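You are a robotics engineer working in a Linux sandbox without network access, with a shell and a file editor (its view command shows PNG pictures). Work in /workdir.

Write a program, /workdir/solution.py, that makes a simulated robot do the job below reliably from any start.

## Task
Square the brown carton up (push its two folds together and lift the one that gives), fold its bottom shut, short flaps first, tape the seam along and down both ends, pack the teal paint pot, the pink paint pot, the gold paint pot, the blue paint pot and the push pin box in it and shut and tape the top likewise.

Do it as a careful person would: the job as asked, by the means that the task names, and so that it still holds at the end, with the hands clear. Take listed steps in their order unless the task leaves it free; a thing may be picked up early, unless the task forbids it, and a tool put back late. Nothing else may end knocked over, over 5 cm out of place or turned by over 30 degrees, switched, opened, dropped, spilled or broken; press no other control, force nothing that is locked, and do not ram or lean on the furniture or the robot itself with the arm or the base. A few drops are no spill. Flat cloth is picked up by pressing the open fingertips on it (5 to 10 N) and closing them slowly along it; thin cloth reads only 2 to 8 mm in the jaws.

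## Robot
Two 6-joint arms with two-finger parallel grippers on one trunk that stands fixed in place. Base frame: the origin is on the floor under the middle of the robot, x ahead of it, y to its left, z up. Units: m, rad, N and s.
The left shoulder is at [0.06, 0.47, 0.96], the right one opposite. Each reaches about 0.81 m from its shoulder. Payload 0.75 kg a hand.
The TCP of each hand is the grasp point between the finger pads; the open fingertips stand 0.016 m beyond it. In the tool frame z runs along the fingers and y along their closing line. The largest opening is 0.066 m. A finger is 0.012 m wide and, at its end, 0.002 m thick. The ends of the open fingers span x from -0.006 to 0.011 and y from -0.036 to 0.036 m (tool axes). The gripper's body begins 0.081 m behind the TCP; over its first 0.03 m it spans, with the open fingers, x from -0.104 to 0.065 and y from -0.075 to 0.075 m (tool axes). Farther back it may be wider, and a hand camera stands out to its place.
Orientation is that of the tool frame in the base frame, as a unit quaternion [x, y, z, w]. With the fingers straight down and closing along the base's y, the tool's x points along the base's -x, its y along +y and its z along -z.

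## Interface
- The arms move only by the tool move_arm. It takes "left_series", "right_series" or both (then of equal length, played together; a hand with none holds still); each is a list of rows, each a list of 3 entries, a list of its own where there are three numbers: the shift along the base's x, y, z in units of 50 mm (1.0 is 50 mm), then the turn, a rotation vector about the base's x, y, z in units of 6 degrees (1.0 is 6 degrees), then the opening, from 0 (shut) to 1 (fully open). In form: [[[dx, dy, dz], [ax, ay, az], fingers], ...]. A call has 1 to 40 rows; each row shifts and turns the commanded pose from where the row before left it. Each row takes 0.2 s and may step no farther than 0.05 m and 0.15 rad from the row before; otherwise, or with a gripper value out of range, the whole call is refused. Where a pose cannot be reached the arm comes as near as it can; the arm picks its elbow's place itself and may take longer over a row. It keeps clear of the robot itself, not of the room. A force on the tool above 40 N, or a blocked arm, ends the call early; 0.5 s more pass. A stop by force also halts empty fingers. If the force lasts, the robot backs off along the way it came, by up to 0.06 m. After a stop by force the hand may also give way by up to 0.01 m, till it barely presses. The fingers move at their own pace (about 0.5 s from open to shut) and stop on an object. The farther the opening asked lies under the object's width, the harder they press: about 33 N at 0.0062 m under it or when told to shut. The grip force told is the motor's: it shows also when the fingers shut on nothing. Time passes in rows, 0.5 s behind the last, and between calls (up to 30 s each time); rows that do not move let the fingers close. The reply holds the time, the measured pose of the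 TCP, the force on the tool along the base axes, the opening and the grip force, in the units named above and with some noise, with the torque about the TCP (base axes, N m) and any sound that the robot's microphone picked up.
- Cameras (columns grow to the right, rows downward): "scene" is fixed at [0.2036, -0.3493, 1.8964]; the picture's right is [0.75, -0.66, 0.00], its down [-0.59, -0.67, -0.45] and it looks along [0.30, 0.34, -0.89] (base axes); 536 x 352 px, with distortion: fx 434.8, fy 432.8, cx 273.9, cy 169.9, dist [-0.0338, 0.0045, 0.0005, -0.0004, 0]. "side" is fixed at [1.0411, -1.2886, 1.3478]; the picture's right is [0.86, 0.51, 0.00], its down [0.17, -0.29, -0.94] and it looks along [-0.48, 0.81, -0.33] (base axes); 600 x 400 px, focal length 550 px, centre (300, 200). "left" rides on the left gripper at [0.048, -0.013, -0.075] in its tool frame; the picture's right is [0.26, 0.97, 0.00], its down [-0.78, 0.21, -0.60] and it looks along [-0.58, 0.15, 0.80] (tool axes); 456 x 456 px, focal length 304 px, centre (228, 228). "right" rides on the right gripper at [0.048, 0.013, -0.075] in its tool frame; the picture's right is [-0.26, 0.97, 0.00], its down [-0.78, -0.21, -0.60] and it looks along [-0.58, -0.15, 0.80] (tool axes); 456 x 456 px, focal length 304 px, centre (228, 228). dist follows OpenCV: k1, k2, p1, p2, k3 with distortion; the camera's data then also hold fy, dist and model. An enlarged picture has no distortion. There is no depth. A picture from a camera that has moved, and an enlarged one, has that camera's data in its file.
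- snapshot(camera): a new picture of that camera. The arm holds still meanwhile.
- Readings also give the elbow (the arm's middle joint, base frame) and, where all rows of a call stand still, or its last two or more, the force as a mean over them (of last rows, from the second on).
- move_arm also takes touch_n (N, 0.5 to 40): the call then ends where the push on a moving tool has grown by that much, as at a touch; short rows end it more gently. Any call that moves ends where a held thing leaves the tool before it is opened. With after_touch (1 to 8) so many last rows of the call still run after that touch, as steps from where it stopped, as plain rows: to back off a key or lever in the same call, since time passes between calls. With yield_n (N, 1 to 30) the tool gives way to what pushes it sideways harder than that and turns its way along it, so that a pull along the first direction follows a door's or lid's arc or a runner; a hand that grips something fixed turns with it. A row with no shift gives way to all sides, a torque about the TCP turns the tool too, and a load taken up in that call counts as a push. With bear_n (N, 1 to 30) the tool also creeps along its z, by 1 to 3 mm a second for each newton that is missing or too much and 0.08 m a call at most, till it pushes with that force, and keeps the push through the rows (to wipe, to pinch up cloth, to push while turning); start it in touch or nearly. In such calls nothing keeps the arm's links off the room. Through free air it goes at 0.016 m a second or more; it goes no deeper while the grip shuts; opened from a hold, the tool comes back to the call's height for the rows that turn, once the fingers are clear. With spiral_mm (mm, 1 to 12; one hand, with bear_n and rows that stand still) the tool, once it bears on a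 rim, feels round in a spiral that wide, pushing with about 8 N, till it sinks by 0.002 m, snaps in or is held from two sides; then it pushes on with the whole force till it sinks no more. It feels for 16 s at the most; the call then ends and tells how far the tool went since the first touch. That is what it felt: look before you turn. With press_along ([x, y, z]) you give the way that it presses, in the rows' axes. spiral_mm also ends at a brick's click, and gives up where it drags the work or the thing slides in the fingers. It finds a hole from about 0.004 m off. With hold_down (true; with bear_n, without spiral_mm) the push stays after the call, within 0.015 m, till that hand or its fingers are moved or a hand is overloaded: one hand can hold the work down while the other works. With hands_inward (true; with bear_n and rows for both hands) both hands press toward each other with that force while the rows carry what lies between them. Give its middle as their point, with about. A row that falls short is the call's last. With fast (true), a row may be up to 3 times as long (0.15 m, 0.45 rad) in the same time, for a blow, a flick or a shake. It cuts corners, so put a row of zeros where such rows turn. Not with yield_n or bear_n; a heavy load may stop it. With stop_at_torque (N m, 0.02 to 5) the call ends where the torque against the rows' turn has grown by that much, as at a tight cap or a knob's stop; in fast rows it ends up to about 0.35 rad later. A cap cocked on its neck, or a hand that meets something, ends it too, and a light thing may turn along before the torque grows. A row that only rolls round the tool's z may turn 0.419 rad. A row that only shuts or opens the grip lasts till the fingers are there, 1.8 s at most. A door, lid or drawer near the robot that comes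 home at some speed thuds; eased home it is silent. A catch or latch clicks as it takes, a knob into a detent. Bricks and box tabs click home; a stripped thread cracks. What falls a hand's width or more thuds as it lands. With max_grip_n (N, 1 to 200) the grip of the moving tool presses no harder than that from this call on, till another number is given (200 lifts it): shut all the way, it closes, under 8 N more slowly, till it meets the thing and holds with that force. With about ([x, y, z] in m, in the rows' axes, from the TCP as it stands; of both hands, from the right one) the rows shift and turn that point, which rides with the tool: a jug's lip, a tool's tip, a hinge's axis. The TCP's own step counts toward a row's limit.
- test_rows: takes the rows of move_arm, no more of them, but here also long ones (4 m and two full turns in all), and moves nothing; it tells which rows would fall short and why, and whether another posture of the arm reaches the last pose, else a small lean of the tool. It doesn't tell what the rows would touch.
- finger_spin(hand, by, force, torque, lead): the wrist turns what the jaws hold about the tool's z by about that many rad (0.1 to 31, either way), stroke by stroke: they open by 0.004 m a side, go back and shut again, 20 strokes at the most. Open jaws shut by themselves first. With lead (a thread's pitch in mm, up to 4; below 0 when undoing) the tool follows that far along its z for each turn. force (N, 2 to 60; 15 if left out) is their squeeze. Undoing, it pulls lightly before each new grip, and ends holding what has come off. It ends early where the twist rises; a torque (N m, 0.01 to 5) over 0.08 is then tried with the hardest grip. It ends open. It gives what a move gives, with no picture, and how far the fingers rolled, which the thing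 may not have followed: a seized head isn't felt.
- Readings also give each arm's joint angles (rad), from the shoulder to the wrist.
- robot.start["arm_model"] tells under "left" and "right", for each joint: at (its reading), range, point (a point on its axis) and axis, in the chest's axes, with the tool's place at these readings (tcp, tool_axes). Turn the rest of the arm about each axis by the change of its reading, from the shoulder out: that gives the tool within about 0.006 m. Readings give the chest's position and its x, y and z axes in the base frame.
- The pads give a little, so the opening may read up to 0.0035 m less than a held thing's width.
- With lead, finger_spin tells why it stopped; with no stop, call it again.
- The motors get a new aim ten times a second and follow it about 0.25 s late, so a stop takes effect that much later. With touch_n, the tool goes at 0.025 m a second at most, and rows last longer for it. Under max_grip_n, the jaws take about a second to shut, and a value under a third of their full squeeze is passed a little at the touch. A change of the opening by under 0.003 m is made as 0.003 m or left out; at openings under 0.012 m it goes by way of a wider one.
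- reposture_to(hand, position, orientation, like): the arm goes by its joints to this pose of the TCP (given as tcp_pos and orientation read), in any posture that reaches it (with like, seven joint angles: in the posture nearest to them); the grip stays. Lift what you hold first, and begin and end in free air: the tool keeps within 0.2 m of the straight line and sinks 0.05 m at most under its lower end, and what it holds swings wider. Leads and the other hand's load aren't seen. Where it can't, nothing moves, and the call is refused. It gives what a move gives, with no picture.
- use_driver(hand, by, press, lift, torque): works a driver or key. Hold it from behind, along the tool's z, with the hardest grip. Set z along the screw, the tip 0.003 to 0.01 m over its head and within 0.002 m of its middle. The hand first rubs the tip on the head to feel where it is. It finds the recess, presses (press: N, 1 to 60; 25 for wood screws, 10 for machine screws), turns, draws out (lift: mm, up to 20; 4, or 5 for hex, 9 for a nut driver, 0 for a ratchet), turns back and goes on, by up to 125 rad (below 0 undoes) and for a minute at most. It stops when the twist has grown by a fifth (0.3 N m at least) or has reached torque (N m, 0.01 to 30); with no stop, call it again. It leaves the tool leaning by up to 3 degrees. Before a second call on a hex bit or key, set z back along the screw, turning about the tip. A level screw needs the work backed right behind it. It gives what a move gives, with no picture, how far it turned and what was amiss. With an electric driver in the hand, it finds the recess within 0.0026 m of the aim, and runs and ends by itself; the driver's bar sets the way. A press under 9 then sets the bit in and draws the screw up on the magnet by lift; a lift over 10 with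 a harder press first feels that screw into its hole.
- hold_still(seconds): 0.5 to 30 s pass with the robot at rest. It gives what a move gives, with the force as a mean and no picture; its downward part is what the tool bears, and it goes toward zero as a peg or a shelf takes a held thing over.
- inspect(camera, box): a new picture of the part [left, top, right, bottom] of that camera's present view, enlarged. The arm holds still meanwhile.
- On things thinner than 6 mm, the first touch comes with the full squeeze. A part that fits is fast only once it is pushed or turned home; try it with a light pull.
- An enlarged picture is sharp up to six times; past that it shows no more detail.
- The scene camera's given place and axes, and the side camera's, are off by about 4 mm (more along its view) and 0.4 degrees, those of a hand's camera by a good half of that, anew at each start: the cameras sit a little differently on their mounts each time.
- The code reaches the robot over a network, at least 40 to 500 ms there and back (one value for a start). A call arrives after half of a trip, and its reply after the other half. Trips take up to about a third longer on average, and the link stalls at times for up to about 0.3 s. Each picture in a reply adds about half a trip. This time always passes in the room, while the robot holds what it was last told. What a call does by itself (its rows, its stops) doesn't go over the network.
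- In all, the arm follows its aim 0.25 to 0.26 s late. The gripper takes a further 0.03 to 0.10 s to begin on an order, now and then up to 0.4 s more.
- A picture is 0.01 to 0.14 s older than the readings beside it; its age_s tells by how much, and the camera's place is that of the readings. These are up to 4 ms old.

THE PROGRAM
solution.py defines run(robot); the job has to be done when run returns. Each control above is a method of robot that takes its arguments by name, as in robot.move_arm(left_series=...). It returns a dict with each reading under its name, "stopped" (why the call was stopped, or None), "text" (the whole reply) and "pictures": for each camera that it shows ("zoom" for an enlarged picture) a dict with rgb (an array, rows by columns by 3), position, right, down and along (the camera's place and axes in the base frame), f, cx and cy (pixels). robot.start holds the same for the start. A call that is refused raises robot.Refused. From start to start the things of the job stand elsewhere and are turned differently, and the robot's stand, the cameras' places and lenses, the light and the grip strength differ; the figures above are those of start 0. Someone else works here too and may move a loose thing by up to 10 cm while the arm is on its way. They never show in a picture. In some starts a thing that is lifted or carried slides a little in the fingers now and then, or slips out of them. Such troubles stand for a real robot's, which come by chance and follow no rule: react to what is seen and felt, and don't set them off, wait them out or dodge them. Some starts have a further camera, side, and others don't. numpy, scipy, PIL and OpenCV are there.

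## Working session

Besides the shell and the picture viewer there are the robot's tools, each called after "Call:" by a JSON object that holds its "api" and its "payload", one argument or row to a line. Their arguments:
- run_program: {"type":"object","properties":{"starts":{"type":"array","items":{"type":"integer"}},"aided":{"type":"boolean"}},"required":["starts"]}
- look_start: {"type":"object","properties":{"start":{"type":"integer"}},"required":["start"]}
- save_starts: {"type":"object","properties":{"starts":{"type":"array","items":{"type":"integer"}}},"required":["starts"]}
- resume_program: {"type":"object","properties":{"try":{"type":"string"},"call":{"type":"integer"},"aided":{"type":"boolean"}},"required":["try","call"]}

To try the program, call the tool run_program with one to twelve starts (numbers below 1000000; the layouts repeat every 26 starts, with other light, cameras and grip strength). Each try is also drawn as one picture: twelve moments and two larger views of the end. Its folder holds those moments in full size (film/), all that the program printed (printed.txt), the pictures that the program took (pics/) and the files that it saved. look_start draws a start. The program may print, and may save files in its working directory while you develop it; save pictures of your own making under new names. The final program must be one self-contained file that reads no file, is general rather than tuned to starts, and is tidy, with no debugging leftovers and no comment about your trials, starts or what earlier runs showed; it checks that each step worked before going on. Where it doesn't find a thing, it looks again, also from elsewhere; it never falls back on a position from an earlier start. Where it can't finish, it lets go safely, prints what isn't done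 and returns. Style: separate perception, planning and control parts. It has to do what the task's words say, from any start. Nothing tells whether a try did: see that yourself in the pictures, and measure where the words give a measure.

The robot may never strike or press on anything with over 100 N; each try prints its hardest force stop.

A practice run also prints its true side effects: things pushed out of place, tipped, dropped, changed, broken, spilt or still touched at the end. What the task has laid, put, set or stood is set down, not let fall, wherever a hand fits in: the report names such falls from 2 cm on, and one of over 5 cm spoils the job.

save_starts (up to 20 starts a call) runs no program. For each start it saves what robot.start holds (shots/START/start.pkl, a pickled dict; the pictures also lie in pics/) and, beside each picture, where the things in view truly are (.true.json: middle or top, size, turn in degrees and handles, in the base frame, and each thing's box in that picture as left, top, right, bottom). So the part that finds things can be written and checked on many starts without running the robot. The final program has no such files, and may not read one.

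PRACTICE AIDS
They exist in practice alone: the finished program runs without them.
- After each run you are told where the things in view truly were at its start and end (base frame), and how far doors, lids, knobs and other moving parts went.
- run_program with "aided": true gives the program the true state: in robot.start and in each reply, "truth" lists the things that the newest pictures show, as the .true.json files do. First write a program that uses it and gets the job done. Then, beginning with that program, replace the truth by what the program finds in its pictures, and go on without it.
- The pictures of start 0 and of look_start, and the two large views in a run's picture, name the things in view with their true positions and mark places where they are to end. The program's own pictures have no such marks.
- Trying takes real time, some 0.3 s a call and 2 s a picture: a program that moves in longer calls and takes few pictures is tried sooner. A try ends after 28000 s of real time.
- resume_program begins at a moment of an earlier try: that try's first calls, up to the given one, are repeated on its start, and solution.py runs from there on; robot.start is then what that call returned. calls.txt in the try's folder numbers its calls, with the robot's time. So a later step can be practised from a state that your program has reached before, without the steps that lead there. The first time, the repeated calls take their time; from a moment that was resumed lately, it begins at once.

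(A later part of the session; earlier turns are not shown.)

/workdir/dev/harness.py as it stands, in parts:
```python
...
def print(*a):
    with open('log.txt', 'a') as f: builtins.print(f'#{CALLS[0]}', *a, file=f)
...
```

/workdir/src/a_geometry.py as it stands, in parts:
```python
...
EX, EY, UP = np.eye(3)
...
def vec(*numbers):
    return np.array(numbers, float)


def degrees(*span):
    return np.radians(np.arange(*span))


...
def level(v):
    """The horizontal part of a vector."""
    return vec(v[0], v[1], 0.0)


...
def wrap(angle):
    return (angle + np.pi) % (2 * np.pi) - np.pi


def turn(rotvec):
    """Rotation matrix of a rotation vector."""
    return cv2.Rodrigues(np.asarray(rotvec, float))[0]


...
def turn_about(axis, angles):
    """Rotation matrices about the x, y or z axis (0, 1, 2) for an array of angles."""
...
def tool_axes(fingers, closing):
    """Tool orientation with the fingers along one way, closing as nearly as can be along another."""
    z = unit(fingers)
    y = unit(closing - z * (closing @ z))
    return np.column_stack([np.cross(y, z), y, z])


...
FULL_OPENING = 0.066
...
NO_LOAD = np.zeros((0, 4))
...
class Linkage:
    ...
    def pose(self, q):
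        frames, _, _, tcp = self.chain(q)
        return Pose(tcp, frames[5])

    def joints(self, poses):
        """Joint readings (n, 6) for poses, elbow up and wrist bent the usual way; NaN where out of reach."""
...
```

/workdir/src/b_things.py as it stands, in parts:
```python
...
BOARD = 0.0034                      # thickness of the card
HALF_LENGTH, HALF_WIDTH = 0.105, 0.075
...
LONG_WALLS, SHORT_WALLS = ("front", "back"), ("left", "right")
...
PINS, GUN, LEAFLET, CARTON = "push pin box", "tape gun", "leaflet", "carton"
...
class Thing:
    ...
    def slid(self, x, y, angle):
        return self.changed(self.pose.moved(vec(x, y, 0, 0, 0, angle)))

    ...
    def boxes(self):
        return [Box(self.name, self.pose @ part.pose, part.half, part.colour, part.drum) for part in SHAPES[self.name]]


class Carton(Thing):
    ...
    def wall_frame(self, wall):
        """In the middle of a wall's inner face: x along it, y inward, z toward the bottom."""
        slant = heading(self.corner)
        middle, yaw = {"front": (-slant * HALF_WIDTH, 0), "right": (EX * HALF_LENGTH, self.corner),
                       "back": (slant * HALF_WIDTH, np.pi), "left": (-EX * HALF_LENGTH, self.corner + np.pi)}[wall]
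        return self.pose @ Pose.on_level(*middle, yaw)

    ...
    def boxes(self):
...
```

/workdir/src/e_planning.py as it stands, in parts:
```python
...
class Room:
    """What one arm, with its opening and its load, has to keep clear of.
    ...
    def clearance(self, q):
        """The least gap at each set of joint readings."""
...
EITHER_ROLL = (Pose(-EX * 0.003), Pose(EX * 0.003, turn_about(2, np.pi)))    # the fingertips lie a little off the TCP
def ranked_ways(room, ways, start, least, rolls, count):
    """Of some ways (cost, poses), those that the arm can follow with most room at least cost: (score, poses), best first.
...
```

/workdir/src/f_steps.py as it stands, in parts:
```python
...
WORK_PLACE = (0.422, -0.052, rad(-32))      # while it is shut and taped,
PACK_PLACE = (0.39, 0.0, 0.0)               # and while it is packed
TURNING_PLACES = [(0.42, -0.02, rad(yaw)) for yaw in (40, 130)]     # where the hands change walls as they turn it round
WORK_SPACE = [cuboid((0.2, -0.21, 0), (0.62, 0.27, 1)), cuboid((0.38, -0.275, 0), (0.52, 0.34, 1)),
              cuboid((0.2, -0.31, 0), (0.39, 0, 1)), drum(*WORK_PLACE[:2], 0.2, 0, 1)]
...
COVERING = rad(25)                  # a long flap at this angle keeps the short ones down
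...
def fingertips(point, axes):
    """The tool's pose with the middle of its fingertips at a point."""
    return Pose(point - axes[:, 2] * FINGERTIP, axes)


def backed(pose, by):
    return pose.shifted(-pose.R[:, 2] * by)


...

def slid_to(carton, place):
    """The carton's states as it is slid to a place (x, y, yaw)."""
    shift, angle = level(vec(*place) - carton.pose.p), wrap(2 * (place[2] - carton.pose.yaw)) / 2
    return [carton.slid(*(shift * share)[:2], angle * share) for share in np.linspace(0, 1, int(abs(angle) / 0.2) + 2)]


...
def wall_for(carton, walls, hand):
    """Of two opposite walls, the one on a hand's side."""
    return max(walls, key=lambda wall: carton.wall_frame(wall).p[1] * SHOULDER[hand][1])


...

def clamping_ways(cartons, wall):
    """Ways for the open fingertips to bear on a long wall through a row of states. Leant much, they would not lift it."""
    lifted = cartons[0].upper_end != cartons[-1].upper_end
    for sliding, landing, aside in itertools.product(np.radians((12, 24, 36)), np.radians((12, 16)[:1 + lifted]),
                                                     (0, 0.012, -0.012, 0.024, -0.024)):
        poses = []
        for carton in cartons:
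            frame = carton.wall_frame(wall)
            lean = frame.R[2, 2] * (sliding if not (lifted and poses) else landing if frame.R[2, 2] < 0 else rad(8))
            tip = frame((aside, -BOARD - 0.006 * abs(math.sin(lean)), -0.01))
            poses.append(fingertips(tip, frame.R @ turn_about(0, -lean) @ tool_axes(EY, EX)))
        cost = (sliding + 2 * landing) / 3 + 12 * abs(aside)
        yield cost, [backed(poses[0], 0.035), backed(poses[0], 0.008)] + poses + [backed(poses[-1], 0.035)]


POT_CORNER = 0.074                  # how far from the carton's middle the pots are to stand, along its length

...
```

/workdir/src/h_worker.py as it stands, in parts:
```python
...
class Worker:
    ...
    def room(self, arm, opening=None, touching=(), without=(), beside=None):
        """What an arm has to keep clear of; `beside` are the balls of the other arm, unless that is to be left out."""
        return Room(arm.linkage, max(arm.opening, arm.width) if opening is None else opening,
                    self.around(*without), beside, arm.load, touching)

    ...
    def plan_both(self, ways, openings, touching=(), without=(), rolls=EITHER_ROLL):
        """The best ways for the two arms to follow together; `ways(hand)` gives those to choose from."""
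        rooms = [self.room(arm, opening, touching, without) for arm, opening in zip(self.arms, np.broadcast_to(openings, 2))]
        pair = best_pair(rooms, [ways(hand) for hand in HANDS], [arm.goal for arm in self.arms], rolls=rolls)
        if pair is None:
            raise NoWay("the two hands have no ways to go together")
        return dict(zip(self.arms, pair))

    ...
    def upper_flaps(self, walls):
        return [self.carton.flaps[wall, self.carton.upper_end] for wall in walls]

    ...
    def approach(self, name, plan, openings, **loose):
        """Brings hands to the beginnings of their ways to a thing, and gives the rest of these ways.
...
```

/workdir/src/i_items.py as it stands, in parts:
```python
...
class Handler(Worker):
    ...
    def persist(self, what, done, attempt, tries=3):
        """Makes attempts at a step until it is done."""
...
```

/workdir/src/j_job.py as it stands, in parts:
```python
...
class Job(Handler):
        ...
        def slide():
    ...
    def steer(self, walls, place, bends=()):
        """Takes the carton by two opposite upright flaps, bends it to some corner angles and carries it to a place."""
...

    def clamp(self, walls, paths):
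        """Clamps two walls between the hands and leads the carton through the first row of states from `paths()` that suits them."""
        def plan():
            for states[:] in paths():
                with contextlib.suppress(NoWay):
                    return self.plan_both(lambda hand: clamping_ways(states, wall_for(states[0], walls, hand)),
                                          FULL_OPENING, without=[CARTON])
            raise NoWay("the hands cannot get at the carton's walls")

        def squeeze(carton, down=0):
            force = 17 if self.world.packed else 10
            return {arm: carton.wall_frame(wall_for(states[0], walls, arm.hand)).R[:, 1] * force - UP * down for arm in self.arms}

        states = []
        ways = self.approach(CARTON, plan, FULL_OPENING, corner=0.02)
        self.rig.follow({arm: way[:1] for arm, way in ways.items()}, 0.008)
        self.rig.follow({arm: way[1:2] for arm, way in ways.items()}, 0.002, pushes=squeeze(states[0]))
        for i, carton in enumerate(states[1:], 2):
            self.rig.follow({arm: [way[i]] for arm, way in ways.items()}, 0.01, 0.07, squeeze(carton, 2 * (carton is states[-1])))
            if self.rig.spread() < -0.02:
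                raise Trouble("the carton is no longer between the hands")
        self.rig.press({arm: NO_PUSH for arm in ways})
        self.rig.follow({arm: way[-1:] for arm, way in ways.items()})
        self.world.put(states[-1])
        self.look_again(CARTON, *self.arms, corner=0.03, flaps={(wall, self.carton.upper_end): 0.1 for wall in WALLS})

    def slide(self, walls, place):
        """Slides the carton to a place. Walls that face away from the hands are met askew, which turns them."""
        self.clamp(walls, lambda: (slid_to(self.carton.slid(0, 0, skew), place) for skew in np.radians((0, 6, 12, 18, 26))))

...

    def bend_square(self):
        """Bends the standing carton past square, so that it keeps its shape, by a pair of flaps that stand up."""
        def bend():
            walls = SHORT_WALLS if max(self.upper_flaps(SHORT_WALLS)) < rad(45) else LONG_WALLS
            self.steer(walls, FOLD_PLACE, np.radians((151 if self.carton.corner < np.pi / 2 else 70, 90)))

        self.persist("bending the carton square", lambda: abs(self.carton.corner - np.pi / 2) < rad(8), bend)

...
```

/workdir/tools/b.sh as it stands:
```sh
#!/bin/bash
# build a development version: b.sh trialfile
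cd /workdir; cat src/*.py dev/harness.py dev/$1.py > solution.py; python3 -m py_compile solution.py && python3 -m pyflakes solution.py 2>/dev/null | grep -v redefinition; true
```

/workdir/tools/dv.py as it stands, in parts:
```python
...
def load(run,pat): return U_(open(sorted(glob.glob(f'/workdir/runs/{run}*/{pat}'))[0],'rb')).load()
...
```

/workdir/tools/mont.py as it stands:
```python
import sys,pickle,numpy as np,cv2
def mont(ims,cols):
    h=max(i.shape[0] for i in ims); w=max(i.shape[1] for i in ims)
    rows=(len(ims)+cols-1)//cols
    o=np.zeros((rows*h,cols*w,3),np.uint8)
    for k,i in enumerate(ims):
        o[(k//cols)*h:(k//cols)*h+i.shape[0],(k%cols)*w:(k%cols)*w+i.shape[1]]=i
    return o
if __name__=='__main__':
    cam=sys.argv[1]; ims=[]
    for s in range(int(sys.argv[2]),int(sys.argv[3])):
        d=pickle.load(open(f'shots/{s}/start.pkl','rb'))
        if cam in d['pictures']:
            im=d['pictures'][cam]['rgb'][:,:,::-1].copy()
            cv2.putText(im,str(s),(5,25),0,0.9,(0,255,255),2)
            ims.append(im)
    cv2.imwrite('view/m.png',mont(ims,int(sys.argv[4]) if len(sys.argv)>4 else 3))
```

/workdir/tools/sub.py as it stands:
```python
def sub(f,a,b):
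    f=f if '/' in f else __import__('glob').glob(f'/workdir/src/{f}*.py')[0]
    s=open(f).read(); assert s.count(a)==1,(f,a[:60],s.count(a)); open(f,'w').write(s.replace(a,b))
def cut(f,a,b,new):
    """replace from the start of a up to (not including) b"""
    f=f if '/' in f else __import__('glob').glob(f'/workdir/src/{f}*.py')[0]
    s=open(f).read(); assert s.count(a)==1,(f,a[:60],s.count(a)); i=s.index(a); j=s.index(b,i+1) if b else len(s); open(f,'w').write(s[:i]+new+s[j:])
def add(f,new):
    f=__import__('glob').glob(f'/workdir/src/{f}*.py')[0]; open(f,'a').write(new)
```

```bash
cd /workdir; cat tools/dv.py; cat tools/turn.py; grep -n "def best_pair" -A32 src/e_planning.py; grep -n "def ranked_ways" -A30 src/e_planning.py
```

```text
"""helpers for offline work with the sources"""
import sys,pickle,json,glob,time,os
sys.path.insert(0,'/workdir/tools')
from mont import mont
for f in sorted(glob.glob('/workdir/src/*.py')): exec(compile(open(f).read(),f,'exec'))
np.set_printoptions(precision=3,suppress=True,linewidth=200)
campose=camera_pose
def truths(s):
    T={}
    for f in glob.glob(f'/workdir/shots/{s}/pics/*.true.json'):
        for t in json.load(open(f))['things']: T[t['name']]=t
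    return T
def drawfit(view,cam,boxes,im=None,gain=1.2):
    im=np.clip(view.rgb[...,::-1]*255*gain,0,255).astype('uint8').copy() if im is None else im
    o=Outline(view,cam,boxes)
    if len(o.index):
        off,cl=o.search(view,np.full(len(o.index),4.))
        for p,i,d,c in zip(o.pixels,o.inner,off,cl):
            cv2.circle(im,tuple(int(round(v*8)) for v in p),10,((255,128,0) if i else (0,255,0)) if abs(d)<2 and c>.15 else (0,0,255),-1,cv2.LINE_AA,3)
    return im
def layout(s):
    D=pickle.load(open('/workdir/view/worlds.pkl','rb'))[s]; w=World()
    for n,(x,y,a) in D.items():
        w.put(flat_carton(x,y,a,.74) if n==CARTON else Thing(n,Pose.on_level(x,y,.74+GUN_MIDDLE*(n==GUN),a)))
    return w
LAYOUTS=list(range(14))+[20]
LK={h:Linkage(h) for h in HANDS}
class U_(pickle.Unpickler):
    def persistent_load(s, i): return None if i=='robot' else globals()[i]
def load(run,pat): return U_(open(sorted(glob.glob(f'/workdir/runs/{run}*/{pat}'))[0],'rb')).load()
def show(views,thing,around,k=2,crop=True,cams=None):
    ims=[]
    for i,v in enumerate(views):
        im=cv2.resize(np.clip(v.rgb[...,::-1]*300,0,255).astype('uint8'),None,fx=k,fy=k,interpolation=cv2.INTER_CUBIC)
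        o=Outline(v,cams[i] if cams else v.pose,Boxes(thing.boxes()+[Box(b.name,b.pose,b.half,None,b.drum) for b in around]))
        if len(o.index):
            for p,inn,d,c in zip(o.pixels,o.inner,*o.search(v,np.full(len(o.index),4.))):
                cv2.circle(im,tuple(int(round(((x+.5)*k-.5)*8)) for x in p),12,((255,128,0) if inn else (0,255,0)) if abs(d)<2 and c>.15 else (255,0,255) if inn else (0,0,255),-1,cv2.LINE_AA,3)
            if crop:
                lo=np.maximum(o.pixels.min(0)-30,0).astype(int)*k; hi=(o.pixels.max(0)+30).astype(int)*k; im=im[lo[1]:hi[1],lo[0]:hi[0]]
        ims.append(im)
    return ims
class Past:
    """views of an earlier run, by call number"""
    def __init__(s,run,tag='surveyed'):
        s.d=sorted(glob.glob(f'/workdir/runs/{run}*'))[0]; s.job,s.T=load(run,f'cp_{tag}_*'); s.R=pickle.load(open(s.d+'/rec.pkl','rb'))
        calls=[l.split() for l in open(s.d+'/calls.txt')]; calls=[int(c[0]) for c in calls if c and c[-1] in('snapshot','inspect')]
        pics=sorted((f for f in glob.glob(s.d+'/pics/*.png') if not f.split('/')[-1].startswith('000')),key=lambda f:int(f.split('/')[-1].split('_')[0]))
        s.pics=dict(zip(calls[-len(pics):],pics)); s.log=open(s.d+'/log.txt').read().split('\n')
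    def at(s,call,widths=(.066,.019)):
        for a,w in zip(s.job.arms,widths):
            r=[x for x in s.R if x[0]<=call and x[1]==a.hand]
            if r: a.q=r[-1][3]; a.goal=r[-1][2]
            a.width=w
    def view(s,call,widths=(.066,.019)):
        s.at(call,widths); f=s.pics[call]; p=json.load(open(f[:-4]+'.json')); p['rgb']=cv2.imread(f)[...,::-1]; cam=f[:-4].split('_')[-1]; rig=s.job.rig
        if cam=='zoom': return rig.view('scene',p,camera_pose(p).moved(rig.scene_error))
        a=rig.arms[cam]; return rig.view(cam,p,a.pose@a.mount.moved(a.linkage.camera_error))
    def cam(s,call): return s.pics[call][:-4].split('_')[-1]
from dv import *
for run,tag in (('157_start132','done'),('157_start132','btaped')):
  job,T=load(run,f'cp_{tag}_*'); c0=job.carton
  print(tag,c0.pose.p,math.degrees(c0.pose.yaw))
  for place in ((.422,-.052),(.42,-.02),(.40,0),(.45,0)):
    for walls in (LONG_WALLS,SHORT_WALLS):
      row=''
      for a in range(-70,71,10):
        yaw=rad(a)+(np.pi/2)*(walls==SHORT_WALLS)
        c=slid_to(c0,(*place,yaw))[-1]
        try:
            job.plan_both(lambda hand: clamping_ways([c,c],wall_for(c,walls,hand)),FULL_OPENING,without=[CARTON]); row+=f'{a:4d}'
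        except NoWay: row+='   .'
      print(place,walls[0][0],row)
175:def best_pair(rooms, ways, starts, least=0.003, rolls=EITHER_ROLL):
176-    """Like best_way, for two arms that follow their ways together and have to keep apart."""
177-    options = [[(score, way, room.balls(room.linkage.joints(way))) for score, way in ranked_ways(room, own, start, least, rolls, 64)]
178-               for room, own, start in zip(rooms, ways, starts)]
179-    best, top = None, -np.inf
180-    for one, other in itertools.product(*options):
181-        gap = ball_gap(one[2], other[2]).min() if one[0] + other[0] + 1 > top else -np.inf
182-        if gap > 0.012 and one[0] + other[0] + min(gap / 0.03, 1) > top:
183-            best, top = (one[1], other[1]), one[0] + other[0] + min(gap / 0.03, 1)
184-    return best
185-
186-
187-def filling(boxes):
188-    """Balls (x, y, z, radius) that fill boxes."""
189-    balls = []
190-    for box in boxes:
191-        radius = np.clip(box.half.min(), 0.008, 0.014)
192-        inset = np.maximum(box.half - radius, 0)
193-        points = np.array(list(itertools.product(*(np.linspace(-h, h, math.ceil(h / radius * 0.9) + 1) for h in inset))))
194-        if box.drum:
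195-            points[:, :2] /= np.maximum(np.linalg.norm(points[:, :2], axis=1, keepdims=True) / inset[0], 1)
196-        balls += [(*point, radius) for point in box.pose(points)]
197-    return np.array(balls)
198-
199-
200-def viewpoints(room, mount, point, distance, count, lean=0.55, axis=-UP, seed=0):
201-    """Joint readings, drawn at random, at which a hand's camera has a point well in view."""
202-    random = np.random.default_rng(seed)
203-    poses = []
204-    for _ in range(count):
205-        aside = random.normal(size=3)
206-        along = unit(axis + (aside - axis * (aside @ axis)) * lean)
207-        camera = Pose(point - along * distance * random.uniform(0.88, 1.12),
146:def ranked_ways(room, ways, start, least, rolls, count):
147-    """Of some ways (cost, poses), those that the arm can follow with most room at least cost: (score, poses), best first.
148-
149-    Each is tried with each roll of the tool; one that begins near the joint readings `start` is preferred.
150-    """
151-    ranked = []
152-    for (cost, poses), roll in itertools.product(sorted(ways, key=lambda way: way[0]), rolls):
153-        bar = ranked[-1][0] if len(ranked) == count else -np.inf
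154-        if 2 - cost <= bar:
155-            break
156-        way = [pose @ roll for pose in poses]
157-        q = room.linkage.track(way)
158-        if q is not None:
159-            q = room.linkage.track(through(way, 0.025, 0.2))
160-        if q is None:
161-            continue
162-        score = min(joint_margin(q).min() / 0.25, 1) - cost - (0 if start is None else 0.15 * min(Route.span(start, q[0]), 1))
163-        gap = -np.inf
164-        if score + min(room.clearance(q[-1:])[0] / 0.02, 1) > bar:
165-            gap = room.clearance(q).min()
166-        if gap >= least:
167-            ranked = sorted(ranked + [(score + min(gap / 0.02, 1), way)], key=lambda entry: -entry[0])[:count]
168-    return ranked
169-
170-
171-def best_way(room, ways, start, least=0.003, rolls=EITHER_ROLL):
172-    return next((way for _, way in ranked_ways(room, ways, start, least, rolls, 1)), None)
173-
174-
175-def best_pair(rooms, ways, starts, least=0.003, rolls=EITHER_ROLL):
176-    """Like best_way, for two arms that follow their ways together and have to keep apart."""
```

```bash
cd /workdir; cat > tools/turn2.py <<'EOF'
from dv import *
for run,tag in (('157_start132','done'),('157_start132','btaped')):
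  job,T=load(run,f'cp_{tag}_*'); c0=job.carton
  print(tag,c0.pose.p,math.degrees(c0.pose.yaw))
  for a0,walls in ((-32,LONG_WALLS),(40,SHORT_WALLS),(30,SHORT_WALLS),(130,LONG_WALLS)):
    c1=c0 if a0==-32 else slid_to(c0,(.42,-.02,rad(a0)))[-1]
    for skew in (0,6,12,18,26,34):
      row=''
      for a in (range(0,51,10) if walls==LONG_WALLS and a0<0 else range(90,141,10) if walls==SHORT_WALLS else (148,)):
        st=slid_to(c1.slid(0,0,rad(skew)),(.42,-.02,rad(a)))
        n=[len(ranked_ways(job.room(arm,FULL_OPENING,(),[CARTON]),clamping_ways(st,wall_for(st[0],walls,arm.hand)),arm.goal,.003,EITHER_ROLL,64)) for arm in job.arms]
        try:
            job.plan_both(lambda hand: clamping_ways(st,wall_for(st[0],walls,hand)),FULL_OPENING,without=[CARTON]); ok='+'
        except NoWay: ok='-'
        row+=f' {a}:{n[0]}/{n[1]}{ok}'
      print(a0,walls[0][0],skew,row)
EOF
python3 tools/turn2.py; python3 tools/turn.py
```

```text
done [ 0.43  -0.047  0.79 ] 151.081812418579
-32 f 0  0:14/19+ 10:14/19+ 20:13/19+ 30:10/19+ 40:0/7- 50:0/0-
-32 f 6  0:23/21+ 10:23/21+ 20:20/21+ 30:15/20+ 40:0/8- 50:0/0-
-32 f 12  0:25/25+ 10:25/22+ 20:22/22+ 30:15/20+ 40:0/8- 50:0/0-
-32 f 18  0:25/25+ 10:25/22+ 20:22/22+ 30:15/20+ 40:0/8- 50:0/0-
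-32 f 26  0:25/25+ 10:25/22+ 20:22/22+ 30:15/21+ 40:0/8- 50:0/0-
-32 f 34  0:25/25+ 10:25/22+ 20:22/22+ 30:15/21+ 40:0/8- 50:0/0-
40 l 0  90:0/0- 100:0/0- 110:0/0- 120:0/0- 130:0/0- 140:0/0-
40 l 6  90:0/0- 100:0/0- 110:0/0- 120:0/0- 130:0/0- 140:0/0-
40 l 12  90:4/5+ 100:4/5+ 110:4/5+ 120:1/4+ 130:0/0- 140:0/0-
40 l 18  90:16/15+ 100:16/15+ 110:15/15+ 120:8/14+ 130:0/3- 140:0/0-
40 l 26  90:25/20+ 100:25/20+ 110:20/20+ 120:11/18+ 130:0/3- 140:0/0-
40 l 34  90:25/24+ 100:25/24+ 110:20/24+ 120:11/19+ 130:0/3- 140:0/0-
30 l 0  90:0/0- 100:0/0- 110:0/0- 120:0/0- 130:0/0- 140:0/0-
30 l 6  90:0/0- 100:0/0- 110:0/0- 120:0/0- 130:0/0- 140:0/0-
30 l 12  90:0/0- 100:0/0- 110:0/0- 120:0/0- 130:0/0- 140:0/0-
30 l 18  90:0/0- 100:0/0- 110:0/0- 120:0/0- 130:0/0- 140:0/0-
30 l 26  90:12/14+ 100:12/14+ 110:12/14+ 120:6/13+ 130:0/2- 140:0/0-
30 l 34  90:24/19+ 100:24/19+ 110:20/19+ 120:11/17+ 130:0/3- 140:0/0-
130 f 0  148:0/0-
130 f 6  148:0/0-
130 f 12  148:5/2+
130 f 18  148:15/16+
130 f 26  148:15/16+
130 f 34  148:15/16+
btaped [ 0.441 -0.06   0.864] -30.950057009461602
-32 f 0  0:6/27+ 10:6/27+ 20:6/27+ 30:5/27+ 40:0/15- 50:0/0-
-32 f 6  0:22/30+ 10:22/30+ 20:22/30+ 30:18/30+ 40:0/16- 50:0/0-
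-32 f 12  0:30/30+ 10:30/30+ 20:30/30+ 30:24/30+ 40:0/16- 50:0/0-
-32 f 18  0:30/30+ 10:30/30+ 20:30/30+ 30:24/30+ 40:0/16- 50:0/0-
-32 f 26  0:30/30+ 10:30/30+ 20:30/30+ 30:24/30+ 40:0/16- 50:0/0-
-32 f 34  0:30/30+ 10:30/30+ 20:30/30+ 30:24/30+ 40:0/16- 50:0/0-
40 l 0  90:0/0- 100:0/0- 110:0/0- 120:0/0- 130:0/0- 140:0/0-
40 l 6  90:0/0- 100:0/0- 110:0/0- 120:0/0- 130:0/0- 140:0/0-
40 l 12  90:2/0- 100:2/0- 110:2/0- 120:2/0- 130:0/0- 140:0/0-
40 l 18  90:17/19+ 100:17/19+ 110:17/19+ 120:15/19+ 130:0/8- 140:0/0-
40 l 26  90:30/27+ 100:30/27+ 110:30/27+ 120:25/27+ 130:0/14- 140:0/0-
40 l 34  90:30/30+ 100:30/30+ 110:30/30+ 120:25/30+ 130:0/15- 140:0/0-
30 l 0  90:0/0- 100:0/0- 110:0/0- 120:0/0- 130:0/0- 140:0/0-
30 l 6  90:0/0- 100:0/0- 110:0/0- 120:0/0- 130:0/0- 140:0/0-
30 l 12  90:0/0- 100:0/0- 110:0/0- 120:0/0- 130:0/0- 140:0/0-
30 l 18  90:0/0- 100:0/0- 110:0/0- 120:0/0- 130:0/0- 140:0/0-
30 l 26  90:11/10+ 100:11/10+ 110:11/10+ 120:10/10+ 130:0/4- 140:0/0-
30 l 34  90:30/26+ 100:30/26+ 110:30/26+ 120:25/26+ 130:0/14- 140:0/0-
130 f 0  148:0/0-
130 f 6  148:0/0-
130 f 12  148:6/3+
130 f 18  148:24/24+
130 f 26  148:24/24+
130 f 34  148:24/24+
done [ 0.43  -0.047  0.79 ] 151.081812418579
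(0.422, -0.052) f    .   .   .   . -30 -20 -10   0  10  20  30  40   .   .   .
(0.422, -0.052) l    .   .   .   . -30 -20 -10   0  10  20  30  40   .   .   .
(0.42, -0.02) f    .   .   . -40 -30 -20 -10   0  10  20  30  40   .   .   .
(0.42, -0.02) l    .   .   . -40 -30 -20 -10   0  10  20  30  40   .   .   .
(0.4, 0) f    .   .   . -40 -30 -20 -10   0  10  20  30  40   .   .   .
(0.4, 0) l    .   .   .   . -30 -20 -10   0  10  20  30  40   .   .   .
(0.45, 0) f    .   .   .   . -30 -20 -10   0  10  20  30   .   .   .   .
(0.45, 0) l    .   .   .   . -30 -20 -10   0  10  20  30   .   .   .   .
btaped [ 0.441 -0.06   0.864] -30.950057009461602
(0.422, -0.052) f    .   .   .   . -30 -20 -10   0  10  20  30  40  50   .   .
(0.422, -0.052) l    .   .   .   . -30 -20 -10   0  10  20  30  40   .   .   .
(0.42, -0.02) f    .   .   . -40 -30 -20 -10   0  10  20  30  40   .   .   .
(0.42, -0.02) l    .   .   .   . -30 -20 -10   0  10  20  30  40   .   .   .
(0.4, 0) f    .   .   . -40 -30 -20 -10   0  10  20  30  40  50   .   .
(0.4, 0) l    .   .   . -40 -30 -20 -10   0  10  20  30  40   .   .   .
(0.45, 0) f    .   .   .   . -30 -20 -10   0  10  20  30  40   .   .   .
(0.45, 0) l    .   .   .   . -30 -20 -10   0  10  20  30  40   .   .   .
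```

```bash
cd /workdir; grep -n "def track" -A22 src/*.py | cut -d- -f3- ; cat > tools/turn3.py <<'EOF'
from dv import *
def ok(job,st,walls):
    n=[len(ranked_ways(job.room(arm,FULL_OPENING,(),[CARTON]),clamping_ways(st,wall_for(st[0],walls,arm.hand)),arm.goal,.003,EITHER_ROLL,64)) for arm in job.arms]
    return min(n)
for run,tag in (('157_start132','done'),('157_start132','btaped')):
  job,T=load(run,f'cp_{tag}_*'); c0=job.carton
  print(tag)
  for place in itertools.product((.38,.41,.44),(-.08,-.04,0,.04)):
    a=[ok(job,slid_to(c0.slid(0,0,rad(6)),(*place,rad(a))),LONG_WALLS) for a in (30,33,36,39,42,45)]
    b=[ok(job,slid_to(slid_to(c0,(*place,rad(a)))[-1],(.42,-.02,rad(115))),SHORT_WALLS) for a in (45,48,51,54,57,60)]
    print(place,'to 30..45',a,'from 45..60',b)
EOF
python3 tools/turn3.py
```

```text
src/a_geometry.py:255:    def track(self, poses):
        """Joint readings along a row of poses, or None where the arm cannot follow it in one sweep."""
        q = self.joints(poses)
        return q if joint_margin(q).min() >= 0 and np.abs(np.diff(q, axis=0)).max(initial=0) < 2.5 else None

    def balls(self, q, opening, load=NO_LOAD):
        """Middles (..., n, 3) and radii (n) of balls that fill the fingers, a load, the palm and the arm, in order."""
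        frames, elbow, _, tcp = self.chain(q)
        parts = [(np.vstack([finger_balls(opening), load, PALM_BALLS]), frames[5], tcp),
                 (FOREARM_BALLS, frames[2], elbow), (UPPER_ARM_BALLS, frames[1], self.shoulder)]
        middles = [balls[:, :3] @ np.swapaxes(R, -1, -2) + origin[..., None, :] for balls, R, origin in parts]
        return np.concatenate(middles, -2), np.concatenate([balls[:, 3] for balls, _, _ in parts])

    def torques(self, q, force, place=None, joints=6):
        """The torques about the first so many joints of a force that acts at a place, or at the TCP."""
        frames, elbow, wrist, tcp = self.chain(q)
        levers = (tcp if place is None else place) - np.array([self.shoulder, self.shoulder, elbow, wrist, wrist, wrist])
        axes = np.array([frame[:, axis] for frame, axis in zip(frames, JOINT_AXES)])
        return (axes * np.cross(levers, force)).sum(1) * (np.arange(6) < joints)

    def sag(self, q):
        """How far the soft joints give under the arm's own weight."""
        _, elbow, wrist, tcp = self.chain(q)

src/j_job.py:408:    def track_gun(self, sliding=0.0007):
        """Follows how the gun rocks and swivels in the fingers, with that hand's camera. Pried open, it may spring back."""
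        arm = self.right
        arm.check_hold()
        view, guesses = self.rig.hand_view(arm), [Thing(GUN, arm.pose @ hold) for hold in (self.gun_seen, self.gun_at_ease)]
        gun, fit = best_fit(measure([view], gun, [], gun.slips_in(arm.pose, sliding, 0.06, 0.07)) for gun in guesses)
        if fit.matched > 15:
            seen = arm.pose.inverse() @ gun.pose
            arm.take_up(GUN, seen @ self.gun_seen.inverse() @ arm.hold)
            self.gun_seen = seen
            if arm.width < DEEP_GRIP:
                self.gun_at_ease = seen

    def look_at_gun(self, *views):
        """Measures the held gun from outside, with the scene camera and in some further views, which allows for the arm's errors."""
        arm = self.right
        arm.check_hold()
        views = [view for view in views if view] + [self.rig.scene_view(arm.pose(arm.hold((0.03, 0, 0))), 0.22)]
        gun, fit = best_fit(measure_held(views, Thing(GUN, arm.pose @ hold), arm.pose, self.around())
                            for hold in (arm.hold, self.gun_at_ease))
        if fit.matched > 18 and fit.share > 0.45:
            arm.take_up(GUN, arm.pose.inverse() @ gun.pose)

done
(0.38, -0.08) to 30..45 [1, 0, 0, 0, 0, 0] from 45..60 [0, 0, 0, 2, 7, 11]
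(0.38, -0.04) to 30..45 [4, 0, 0, 0, 0, 0] from 45..60 [0, 0, 0, 2, 7, 11]
(0.38, 0) to 30..45 [9, 2, 0, 0, 0, 0] from 45..60 [0, 0, 0, 0, 6, 10]
(0.38, 0.04) to 30..45 [11, 5, 1, 0, 0, 0] from 45..60 [0, 0, 0, 0, 2, 9]
(0.41, -0.08) to 30..45 [7, 0, 0, 0, 0, 0] from 45..60 [0, 0, 0, 2, 5, 10]
(0.41, -0.04) to 30..45 [10, 4, 0, 0, 0, 0] from 45..60 [0, 0, 4, 7, 11, 15]
(0.41, 0) to 30..45 [14, 8, 1, 0, 0, 0] from 45..60 [0, 0, 0, 5, 13, 16]
(0.41, 0.04) to 30..45 [14, 10, 5, 0, 0, 0] from 45..60 [0, 0, 0, 1, 8, 16]
(0.44, -0.08) to 30..45 [15, 5, 0, 0, 0, 0] from 45..60 [0, 0, 0, 0, 0, 3]
(0.44, -0.04) to 30..45 [17, 10, 1, 0, 0, 0] from 45..60 [0, 0, 0, 2, 4, 8]
(0.44, 0) to 30..45 [14, 10, 4, 0, 0, 0] from 45..60 [0, 0, 2, 4, 8, 12]
(0.44, 0.04) to 30..45 [8, 4, 1, 0, 0, 0] from 45..60 [0, 0, 0, 7, 12, 15]
btaped
(0.38, -0.08) to 30..45 [0, 0, 0, 0, 0, 0] from 45..60 [0, 0, 0, 3, 7, 14]
(0.38, -0.04) to 30..45 [5, 0, 0, 0, 0, 0] from 45..60 [0, 0, 0, 0, 7, 15]
(0.38, 0) to 30..45 [11, 2, 0, 0, 0, 0] from 45..60 [0, 0, 0, 0, 0, 9]
(0.38, 0.04) to 30..45 [16, 8, 1, 0, 0, 0] from 45..60 [0, 0, 0, 0, 0, 2]
(0.41, -0.08) to 30..45 [2, 0, 0, 0, 0, 0] from 45..60 [0, 0, 0, 2, 6, 14]
(0.41, -0.04) to 30..45 [14, 5, 0, 0, 0, 0] from 45..60 [0, 0, 0, 5, 15, 23]
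(0.41, 0) to 30..45 [18, 9, 1, 0, 0, 0] from 45..60 [0, 0, 0, 0, 7, 19]
(0.41, 0.04) to 30..45 [19, 16, 8, 0, 0, 0] from 45..60 [0, 0, 0, 0, 0, 11]
(0.44, -0.08) to 30..45 [9, 1, 0, 0, 0, 0] from 45..60 [0, 0, 0, 0, 0, 3]
(0.44, -0.04) to 30..45 [19, 10, 0, 0, 0, 0] from 45..60 [0, 0, 0, 0, 2, 10]
(0.44, 0) to 30..45 [19, 17, 8, 0, 0, 0] from 45..60 [0, 0, 0, 2, 9, 16]
(0.44, 0.04) to 30..45 [19, 12, 6, 2, 0, 0] from 45..60 [0, 0, 0, 0, 5, 18]
```

```bash
cd /workdir; cat > tools/turn4.py <<'EOF'
from dv import *
def turning_ways(cartons, wall, sense, fol):
    half = HALF_LENGTH if wall in LONG_WALLS else HALF_WIDTH
    for lean in np.radians((24, 36, 12, 48)):
        poses = []
        for carton in cartons:
            frame = carton.wall_frame(wall)
            up = frame.R[2, 2]
            axes = turn_about(2, -wrap(2 * frame.yaw) / 2*(1-fol)) @ frame.R @ turn_about(0, -up * lean) @ tool_axes(EY, EX)
            poses.append(fingertips(frame((sense*up * (half - 0.022), -BOARD - 0.003, up*.01)), axes))
        yield lean/3, [backed(poses[0], 0.035)] + poses + [backed(poses[-1], 0.035)]
for run,tag in (('157_start132','done'),('157_start132','btaped')):
  job,T=load(run,f'cp_{tag}_*'); c0=job.carton
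  print(tag)
  for fol in (.3,.5):
   for sense,legs in ((1,((LONG_WALLS,-32,50),(SHORT_WALLS,50,140),(SHORT_WALLS,25,140))),(-1,((SHORT_WALLS,148,58),(SHORT_WALLS,158,58),(LONG_WALLS,58,-32),(LONG_WALLS,70,-32)))):
    for walls,a,b in legs:
      row=''
      for place in ((.422,-.052),(.40,-.03),(.445,-.03),(.40,-.075),(.445,-.075)):
        c=slid_to(c0,(*place,rad(a)))[-1]; st=[c.slid(0,0,x) for x in np.linspace(0,rad(b-a),9)]
        n=[]
        for arm in job.arms:
            w=wall_for(st[4],walls,arm.hand)
            R=ranked_ways(job.room(arm,0,(),[CARTON]),turning_ways(st,w,sense,fol),arm.goal,.003,EITHER_ROLL,64)
            gap=9
            if R:
                for s,p in zip(st,R[0][1][1:-1]):
                    q=arm.linkage.joints([backed(p,.012)]); gap=min(gap,Room(arm.linkage,0,s.boxes(),None,NO_LOAD,()).clearance(q)[0])
            n.append(f'{len(R)}({gap*1e3:.0f})' if R else '0')
        try: job.plan_both(lambda hand: turning_ways(st,wall_for(st[4],walls,hand),sense,fol),0,without=[CARTON]); ok='+'
        except NoWay: ok='-'
        row+='  '+'/'.join(n)+ok
      print(fol,sense,walls[0][0],a,b,row)
EOF
python3 tools/turn4.py
```

```text
done
0.3 1 f -32 50   4(10)/4(5)+  2(7)/6(5)+  4(10)/0-  2(7)/6(5)+  6(10)/0-
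0.3 1 l 50 140   4(8)/6(5)+  1(7)/6(5)+  4(8)/0-  1(7)/6(5)+  4(10)/4(5)+
0.3 1 l 25 140   4(6)/6(5)+  1(6)/5(6)+  4(6)/0-  1(6)/5(7)+  0/4(4)-
0.3 -1 l 148 58   6(6)/5(6)+  6(6)/6(6)+  4(6)/6(6)+  5(6)/4(6)+  0/5(6)-
0.3 -1 l 158 58   4(5)/6(5)+  3(6)/6(5)+  4(5)/6(4)+  3(5)/4(5)+  0/5(4)-
0.3 -1 f 58 -32   0/6(6)-  6(6)/6(6)+  0/7(6)-  0/6(6)-  0/5(6)-
0.3 -1 f 70 -32   0/6(5)-  6(5)/6(5)+  0/7(5)-  0/6(5)-  0/5(5)-
0.5 1 f -32 50   0/0-  0/0-  1(9)/0-  0/4(5)-  0/0-
0.5 1 l 50 140   0/0-  0/2(5)-  1(9)/0-  0/5(5)-  0/0-
0.5 1 l 25 140   0/0-  0/0-  0/0-  0/3(8)-  0/0-
0.5 -1 l 148 58   1(8)/5(9)+  2(9)/5(9)+  0/4(8)-  0/4(8)-  0/4(8)-
0.5 -1 l 158 58   0/4(6)-  0/5(7)-  0/0-  0/4(7)-  0/2(5)-
0.5 -1 f 58 -32   0/6(9)-  1(8)/2(9)+  0/5(8)-  0/4(9)-  0/5(8)-
0.5 -1 f 70 -32   0/6(8)-  0/2(8)-  0/3(7)-  0/4(8)-  0/5(7)-
btaped
0.3 1 f -32 50   6(11)/8(7)+  8(10)/8(7)+  8(11)/0-  6(10)/8(10)+  6(11)/7(7)+
0.3 1 l 50 140   8(12)/8(7)+  8(10)/8(10)+  8(12)/4(8)+  7(10)/8(10)+  8(12)/8(7)+
0.3 1 l 25 140   8(7)/8(6)+  8(8)/6(6)+  8(7)/4(6)+  7(8)/7(6)+  0/8(6)-
0.3 -1 l 148 58   8(8)/8(11)+  8(9)/8(9)+  8(8)/8(11)+  8(9)/8(7)+  0/8(9)-
0.3 -1 l 158 58   8(8)/8(10)+  8(8)/8(8)+  8(7)/8(8)+  7(8)/8(6)+  0/8(8)-
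0.3 -1 f 58 -32   0/8(10)-  8(9)/8(10)+  0/8(10)-  4(9)/8(7)+  0/8(9)-
0.3 -1 f 70 -32   0/8(9)-  8(7)/8(9)+  0/8(9)-  4(7)/8(6)+  0/8(8)-
0.5 1 f -32 50   1(5)/0-  0/2(8)-  3(11)/0-  1(5)/8(5)+  1(5)/0-
0.5 1 l 50 140   0/5(8)-  0/8(8)-  3(11)/0-  0/8(8)-  3(11)/0-
0.5 1 l 25 140   0/3(8)-  0/3(8)-  0/0-  0/2(8)-  0/0-
0.5 -1 l 148 58   4(10)/8(10)+  5(11)/6(11)+  0/8(10)-  3(11)/7(8)+  0/8(9)-
0.5 -1 l 158 58   0/8(8)-  0/6(10)-  0/3(5)-  0/7(7)-  0/6(7)-
0.5 -1 f 58 -32   0/6(11)-  4(10)/6(11)+  0/8(11)-  0/5(11)-  0/8(11)-
0.5 -1 f 70 -32   0/6(10)-  1(8)/6(10)+  0/8(9)-  0/5(10)-  0/8(9)-
```

```bash
cd /workdir; cat > tools/turn5.py <<'EOF'
from dv import *
def turning_ways(cartons, wall):
    for lean,fol in itertools.product(np.radians((12, 24, 36)),(.5,.4,.3)):
        poses = []
        for carton in cartons:
            frame = carton.wall_frame(wall)
            up = frame.R[2, 2]
            axes = turn_about(2, -wrap(2 * frame.yaw) / 2*(1-fol)) @ frame.R @ turn_about(0, -up * lean) @ tool_axes(EY, EX)
            poses.append(fingertips(frame((0, -BOARD - 0.006*math.sin(lean), -.01)), axes))
        yield lean/3-fol, [backed(poses[0], 0.035)] + poses + [backed(poses[-1], 0.035)]
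for run,tag in (('157_start132','done'),('157_start132','btaped')):
  job,T=load(run,f'cp_{tag}_*'); c0=job.carton
  print(tag)
  for goal in ((.42,-.02),(.41,-.01)):
    for walls,a,b in ((LONG_WALLS,-32,50),(LONG_WALLS,-40,55),(SHORT_WALLS,50,140),(SHORT_WALLS,30,140),(SHORT_WALLS,50,148),(SHORT_WALLS,120,140)):
      row=''
      for place in ((.422,-.052),(.39,-.01),(.455,-.01),(.39,-.085),(.455,-.085)):
        c=slid_to(c0,(*place,rad(a)))[-1]; st=[c.slid((goal[0]-place[0])*x,(goal[1]-place[1])*x,rad(b-a)*x) for x in np.linspace(0,1,9)]
        n=[]
        for arm in job.arms:
            w=wall_for(st[4],walls,arm.hand)
            R=ranked_ways(job.room(arm,0,(),[CARTON]),turning_ways(st,w),arm.goal,.003,EITHER_ROLL,64)
            gap=9
            for r in R:
                for s,p in zip(st,r[1][1:-1]):
                    q=arm.linkage.joints([backed(p,.02)]); gap=min(gap,Room(arm.linkage,0,s.boxes(),None,NO_LOAD,()).clearance(q)[0])
            n.append(f'{len(R)}({gap*1e3:.0f})' if R else '0')
        try: job.plan_both(lambda hand: turning_ways(st,wall_for(st[4],walls,hand)),0,without=[CARTON]); ok='+'
        except NoWay: ok='-'
        row+='  '+'/'.join(n)+ok
      print(goal,walls[0][0],a,b,row)
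EOF
python3 tools/turn5.py
```

```text
done
(0.42, -0.02) f -32 50   12(13)/12(13)+  12(13)/12(13)+  12(13)/12(13)+  12(13)/12(13)+  11(13)/12(13)+
(0.42, -0.02) f -40 55   11(12)/12(12)+  11(12)/12(12)+  11(12)/12(12)+  11(12)/11(12)+  3(12)/12(12)+
(0.42, -0.02) l 50 140   11(13)/12(13)+  11(13)/11(13)+  11(13)/14(13)+  11(13)/10(13)+  2(13)/13(13)+
(0.42, -0.02) l 30 140   0/10(12)-  10(12)/3(12)+  0/11(12)-  2(12)/3(12)+  0/11(12)-
(0.42, -0.02) l 50 148   7(12)/7(12)+  7(12)/7(12)+  7(12)/7(12)+  7(12)/6(12)+  2(12)/7(12)+
(0.42, -0.02) l 120 140   11(13)/14(13)+  11(13)/12(13)+  11(13)/14(13)+  11(13)/14(13)+  11(13)/10(13)+
(0.41, -0.01) f -32 50   11(13)/12(13)+  11(13)/12(13)+  11(13)/12(13)+  11(13)/12(13)+  10(13)/12(13)+
(0.41, -0.01) f -40 55   11(12)/12(12)+  11(12)/12(12)+  11(12)/12(12)+  11(12)/11(12)+  3(12)/12(12)+
(0.41, -0.01) l 50 140   10(13)/12(13)+  10(13)/11(13)+  10(13)/12(13)+  10(13)/10(13)+  2(13)/12(13)+
(0.41, -0.01) l 30 140   0/10(12)-  9(12)/3(12)+  0/11(12)-  2(12)/3(12)+  0/11(12)-
(0.41, -0.01) l 50 148   7(12)/10(12)+  7(12)/10(12)+  7(12)/10(12)+  7(12)/9(12)+  2(12)/10(12)+
(0.41, -0.01) l 120 140   10(13)/12(13)+  10(13)/12(13)+  10(13)/12(13)+  10(13)/12(13)+  10(13)/8(13)+
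btaped
(0.42, -0.02) f -32 50   17(13)/18(13)+  17(13)/18(13)+  17(13)/18(13)+  17(13)/18(13)+  17(13)/18(13)+
(0.42, -0.02) f -40 55   17(12)/18(12)+  17(12)/18(12)+  17(12)/18(12)+  17(12)/17(12)+  10(12)/18(12)+
(0.42, -0.02) l 50 140   17(13)/17(13)+  17(13)/16(13)+  16(13)/18(13)+  17(13)/15(13)+  5(13)/18(13)+
(0.42, -0.02) l 30 140   2(11)/14(11)+  16(11)/7(11)+  0/15(11)-  4(11)/9(11)+  0/16(11)-
(0.42, -0.02) l 50 148   15(12)/16(12)+  15(12)/15(12)+  14(12)/16(12)+  15(12)/14(12)+  5(12)/16(12)+
(0.42, -0.02) l 120 140   17(13)/18(13)+  17(13)/18(13)+  17(13)/18(13)+  17(13)/16(13)+  17(13)/15(13)+
(0.41, -0.01) f -32 50   17(13)/18(13)+  17(13)/18(13)+  17(13)/18(13)+  17(13)/18(13)+  17(13)/18(13)+
(0.41, -0.01) f -40 55   15(12)/18(12)+  15(12)/18(12)+  15(12)/18(12)+  15(12)/17(12)+  10(12)/18(12)+
(0.41, -0.01) l 50 140   16(13)/17(13)+  16(13)/16(13)+  15(13)/18(13)+  16(13)/15(13)+  5(13)/18(13)+
(0.41, -0.01) l 30 140   2(11)/14(11)+  15(11)/7(11)+  0/15(11)-  4(11)/9(11)+  0/16(11)-
(0.41, -0.01) l 50 148   13(12)/16(12)+  13(12)/15(12)+  13(12)/16(12)+  13(12)/14(12)+  4(12)/16(12)+
(0.41, -0.01) l 120 140   16(13)/18(13)+  16(13)/18(13)+  16(13)/18(13)+  16(13)/16(13)+  16(13)/15(13)+
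```

```bash
cd /workdir; cat > /tmp/e2.py <<'EOF'
from sub import *
sub('f','''TURNING_PLACES = [(0.42, -0.02, rad(yaw)) for yaw in (40, 130)]     # where the hands change walls as they turn it round
''','''TURNING_PLACES = {LONG_WALLS: (0.41, -0.02, rad(52)), SHORT_WALLS: (0.41, -0.02, rad(144))}     # as far as each pair turns it
''')
sub('f','''def slid_to(carton, place):
    """The carton's states as it is slid to a place (x, y, yaw)."""
    shift, angle = level(vec(*place) - carton.pose.p), wrap(2 * (place[2] - carton.pose.yaw)) / 2
''','''def slid_to(carton, place, least=-np.pi / 2):
    """The carton's states as it is slid to a place (x, y, yaw), either way round, turning left by at least an angle."""
    shift, angle = level(vec(*place) - carton.pose.p), (place[2] - carton.pose.yaw - least) % np.pi + least
''')
cut('f','def clamping_ways(cartons, wall):','POT_CORNER = ','''def clamping_ways(cartons, wall, opening):
    """Ways for the fingertips to bear on a wall through a row of states. Leant much, they would not lift it.

    Open fingers stay square to the wall. Shut ones let it pivot, so that the hand lags by a share of its turn.
    """
    lifted = cartons[0].upper_end != cartons[-1].upper_end
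    stances = [(aside, 0) for aside in (0, 0.012, -0.012, 0.024, -0.024)] if opening else [(0, lag) for lag in (0.5, 0.6, 0.7)]
    for sliding, landing, (aside, lag) in itertools.product(np.radians((12, 24, 36)), np.radians((12, 16)[:1 + lifted]), stances):
        poses = []
        for carton in cartons:
            frame = carton.wall_frame(wall)
            lean = frame.R[2, 2] * (sliding if not (lifted and poses) else landing if frame.R[2, 2] < 0 else rad(8))
            tip = frame((aside, -BOARD - 0.006 * abs(math.sin(lean)), -0.01))
            axes = turn_about(2, -lag * wrap(2 * frame.yaw) / 2) @ frame.R @ turn_about(0, -lean) @ tool_axes(EY, EX)
            poses.append(fingertips(tip, axes))
        cost = (sliding + 2 * landing) / 3 + 12 * abs(aside) + lag
        yield cost, [backed(poses[0], 0.035), backed(poses[0], 0.008)] + poses + [backed(poses[-1], 0.035)]


''')
sub('j','def clamp(self, walls, paths):','def clamp(self, walls, paths, opening=FULL_OPENING):')
sub('j','''clamping_ways(states, wall_for(states[0], walls, hand)),
                                          FULL_OPENING, without=[CARTON])''','''clamping_ways(states, wall_for(states[0], walls, hand), opening),
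                                          opening, without=[CARTON])''')
sub('j','ways = self.approach(CARTON, plan, FULL_OPENING, corner=0.02)','ways = self.approach(CARTON, plan, opening, corner=0.02)')
sub('j','force = 17 if self.world.packed else 10','force = 14 if self.world.packed else 10')
cut('j','    def slide(self, walls, place):','    def bend_square(self):','''    def pivot(self):
        """Turns the shut carton on to the left, by the pair of walls that faces the hands."""
        walls = SHORT_WALLS if rad(42) < self.carton.pose.yaw % np.pi < rad(125) else LONG_WALLS
        self.clamp(walls, lambda: [slid_to(self.carton, TURNING_PLACES[walls], 0)], 0)

    def bring_to(self, place, within=0.015):
        """Brings the carton to a place (x, y, yaw), unless it is there: by its upper long flaps while these stand up."""
        def there():
            pose = self.carton.pose
            return np.linalg.norm(pose.p[:2] - place[:2]) < within and abs(wrap(2 * (pose.yaw - place[2]))) / 2 < within * 5

        def move():
            if max(self.upper_flaps(LONG_WALLS)) < COVERING:
                self.steer(LONG_WALLS, place)
            elif rad(25) < self.carton.pose.yaw % np.pi < rad(125):
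                self.pivot()
            else:
                self.clamp(LONG_WALLS, lambda: (slid_to(self.carton.slid(0, 0, skew), place)
                                                for skew in np.radians((0, 6, 12, 18, 26))))

        self.persist("moving the carton", there, move, 4)

    def turn_round(self):
        """Pivots the carton so far that the way on to its place completes a half turn."""
        self.pivot()
        self.bring_to(WORK_PLACE)

''')
EOF
PYTHONPATH=$PYTHONPATH:tools python3 /tmp/e2.py; tools/b.sh t
```

```text
(no output)
```

Call:
{"api": "resume_program", "payload": {
  "try": "157_start132",
  "call": 1048,
  "aided": true
}}

```text
start 132: the program ran to its end; ended at 2019 s after 100 calls; force stops 0; side effects: none; picture: runs/160_start132/film.png
truly, at the start (base frame, m): brown carton middle [0.451, 0.098, 0.742], turned -80.0 degrees; teal paint pot middle [0.704, 0.212, 0.76], turned -116.0 degrees; brown carton inside top [0.409, 0.091, 0.818], turned -80.0 degrees; pink paint pot middle [0.598, 0.367, 0.76], turned -60.0 degrees; gold paint pot middle [0.68, -0.13, 0.76], turned -95.0 degrees; blue paint pot middle [0.653, -0.289, 0.76], turned -70.0 degrees; push pin box middle [0.525, 0.275, 0.757], turned -87.0 degrees; brown carton left bottom flap middle [0.364, 0.113, 0.748], turned to 0.0 degrees (shut 90.0, open 0.0); brown carton left wall middle [0.445, 0.128, 0.748], turned to 2.0 degrees (shut 90.0, open 0.0); brown carton front bottom flap middle [0.366, 0.083, 0.742], turned to 0.0 degrees (shut 90.0, open 0.0); brown carton left top flap middle [0.526, 0.142, 0.748], turned to 0.0 degrees (shut 90.0, open 0.0); brown carton front top flap middle [0.536, 0.113, 0.742], turned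 to 0.0 degrees (shut 90.0, open 0.0); brown carton back bottom flap middle [0.392, -0.065, 0.751], turned to 0.0 degrees (shut 90.0, open 0.0); brown carton back wall middle [0.477, -0.05, 0.751], turned to 178.0 degrees (shut 90.0, open 0.0); brown carton back top flap middle [0.562, -0.034, 0.751], turned to 0.0 degrees (shut 90.0, open 0.0); red tape gun middle [0.566, -0.412, 0.769], turned 4.0 degrees
truly, at the end (base frame, m): brown carton middle [0.436, 0.034, 0.79], turned -31.0 degrees; brown carton back wall middle [0.36, -0.1, 0.79], turned to 91.8 degrees (shut 90.0, open 0.0); brown carton front top flap middle [0.416, 0.001, 0.838], turned to 90.0 degrees (shut 90.0, open 0.0); brown carton back top flap middle [0.38, -0.067, 0.838], turned to 89.9 degrees (shut 90.0, open 0.0); brown carton front bottom flap middle [0.416, 0.001, 0.742], turned to 90.0 degrees (shut 90.0, open 0.0); brown carton right top flap middle [0.456, -0.069, 0.834], turned to 89.7 degrees (shut 90.0, open 0.0); brown carton left top flap middle [0.34, 0.003, 0.834], turned to 89.7 degrees (shut 90.0, open 0.0); brown carton right wall middle [0.489, -0.088, 0.79], turned to 88.2 degrees (shut 90.0, open 0.0); brown carton left wall middle [0.306, 0.022, 0.79], turned to 88.2 degrees (shut 90.0, open 0.0); red tape gun middle [0.565, -0.417, 0.769], turned -9.0 degrees; carton leaflet middle [0.831, -0.092, 0.873], turned -91.0 degrees
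truly, parts that move: brown carton left bottom flap turns from 90 (shut) to 0 (open) degrees: 0 at the start, 0 to 0 on the way, 0 at the end; brown carton left wall turns from 90 (shut) to 0 (open) degrees: 2 at the start, 2 to 88.2 on the way, 88.2 at the end; brown carton front bottom flap turns from 90 (shut) to 0 (open) degrees: 0 at the start, 0 to 90 on the way, 90 at the end; brown carton left top flap turns from 90 (shut) to 0 (open) degrees: 0 at the start, 0 to 90 on the way, 89.7 at the end; brown carton front top flap turns from 90 (shut) to 0 (open) degrees: 0 at the start, 0 to 90.2 on the way, 90 at the end; brown carton back bottom flap turns from 90 (shut) to 0 (open) degrees: 0 at the start, 0 to 90 on the way, 90 at the end; brown carton back wall turns from 90 (shut) to 0 (open) degrees: 178 at the start, 91.8 to 178 on the way, 91.8 at the end; brown carton back top flap turns from 90 (shut) to 0 (open) degrees: 0 at the start, 0 to 90.3 on the way, 89.9 at the end
```

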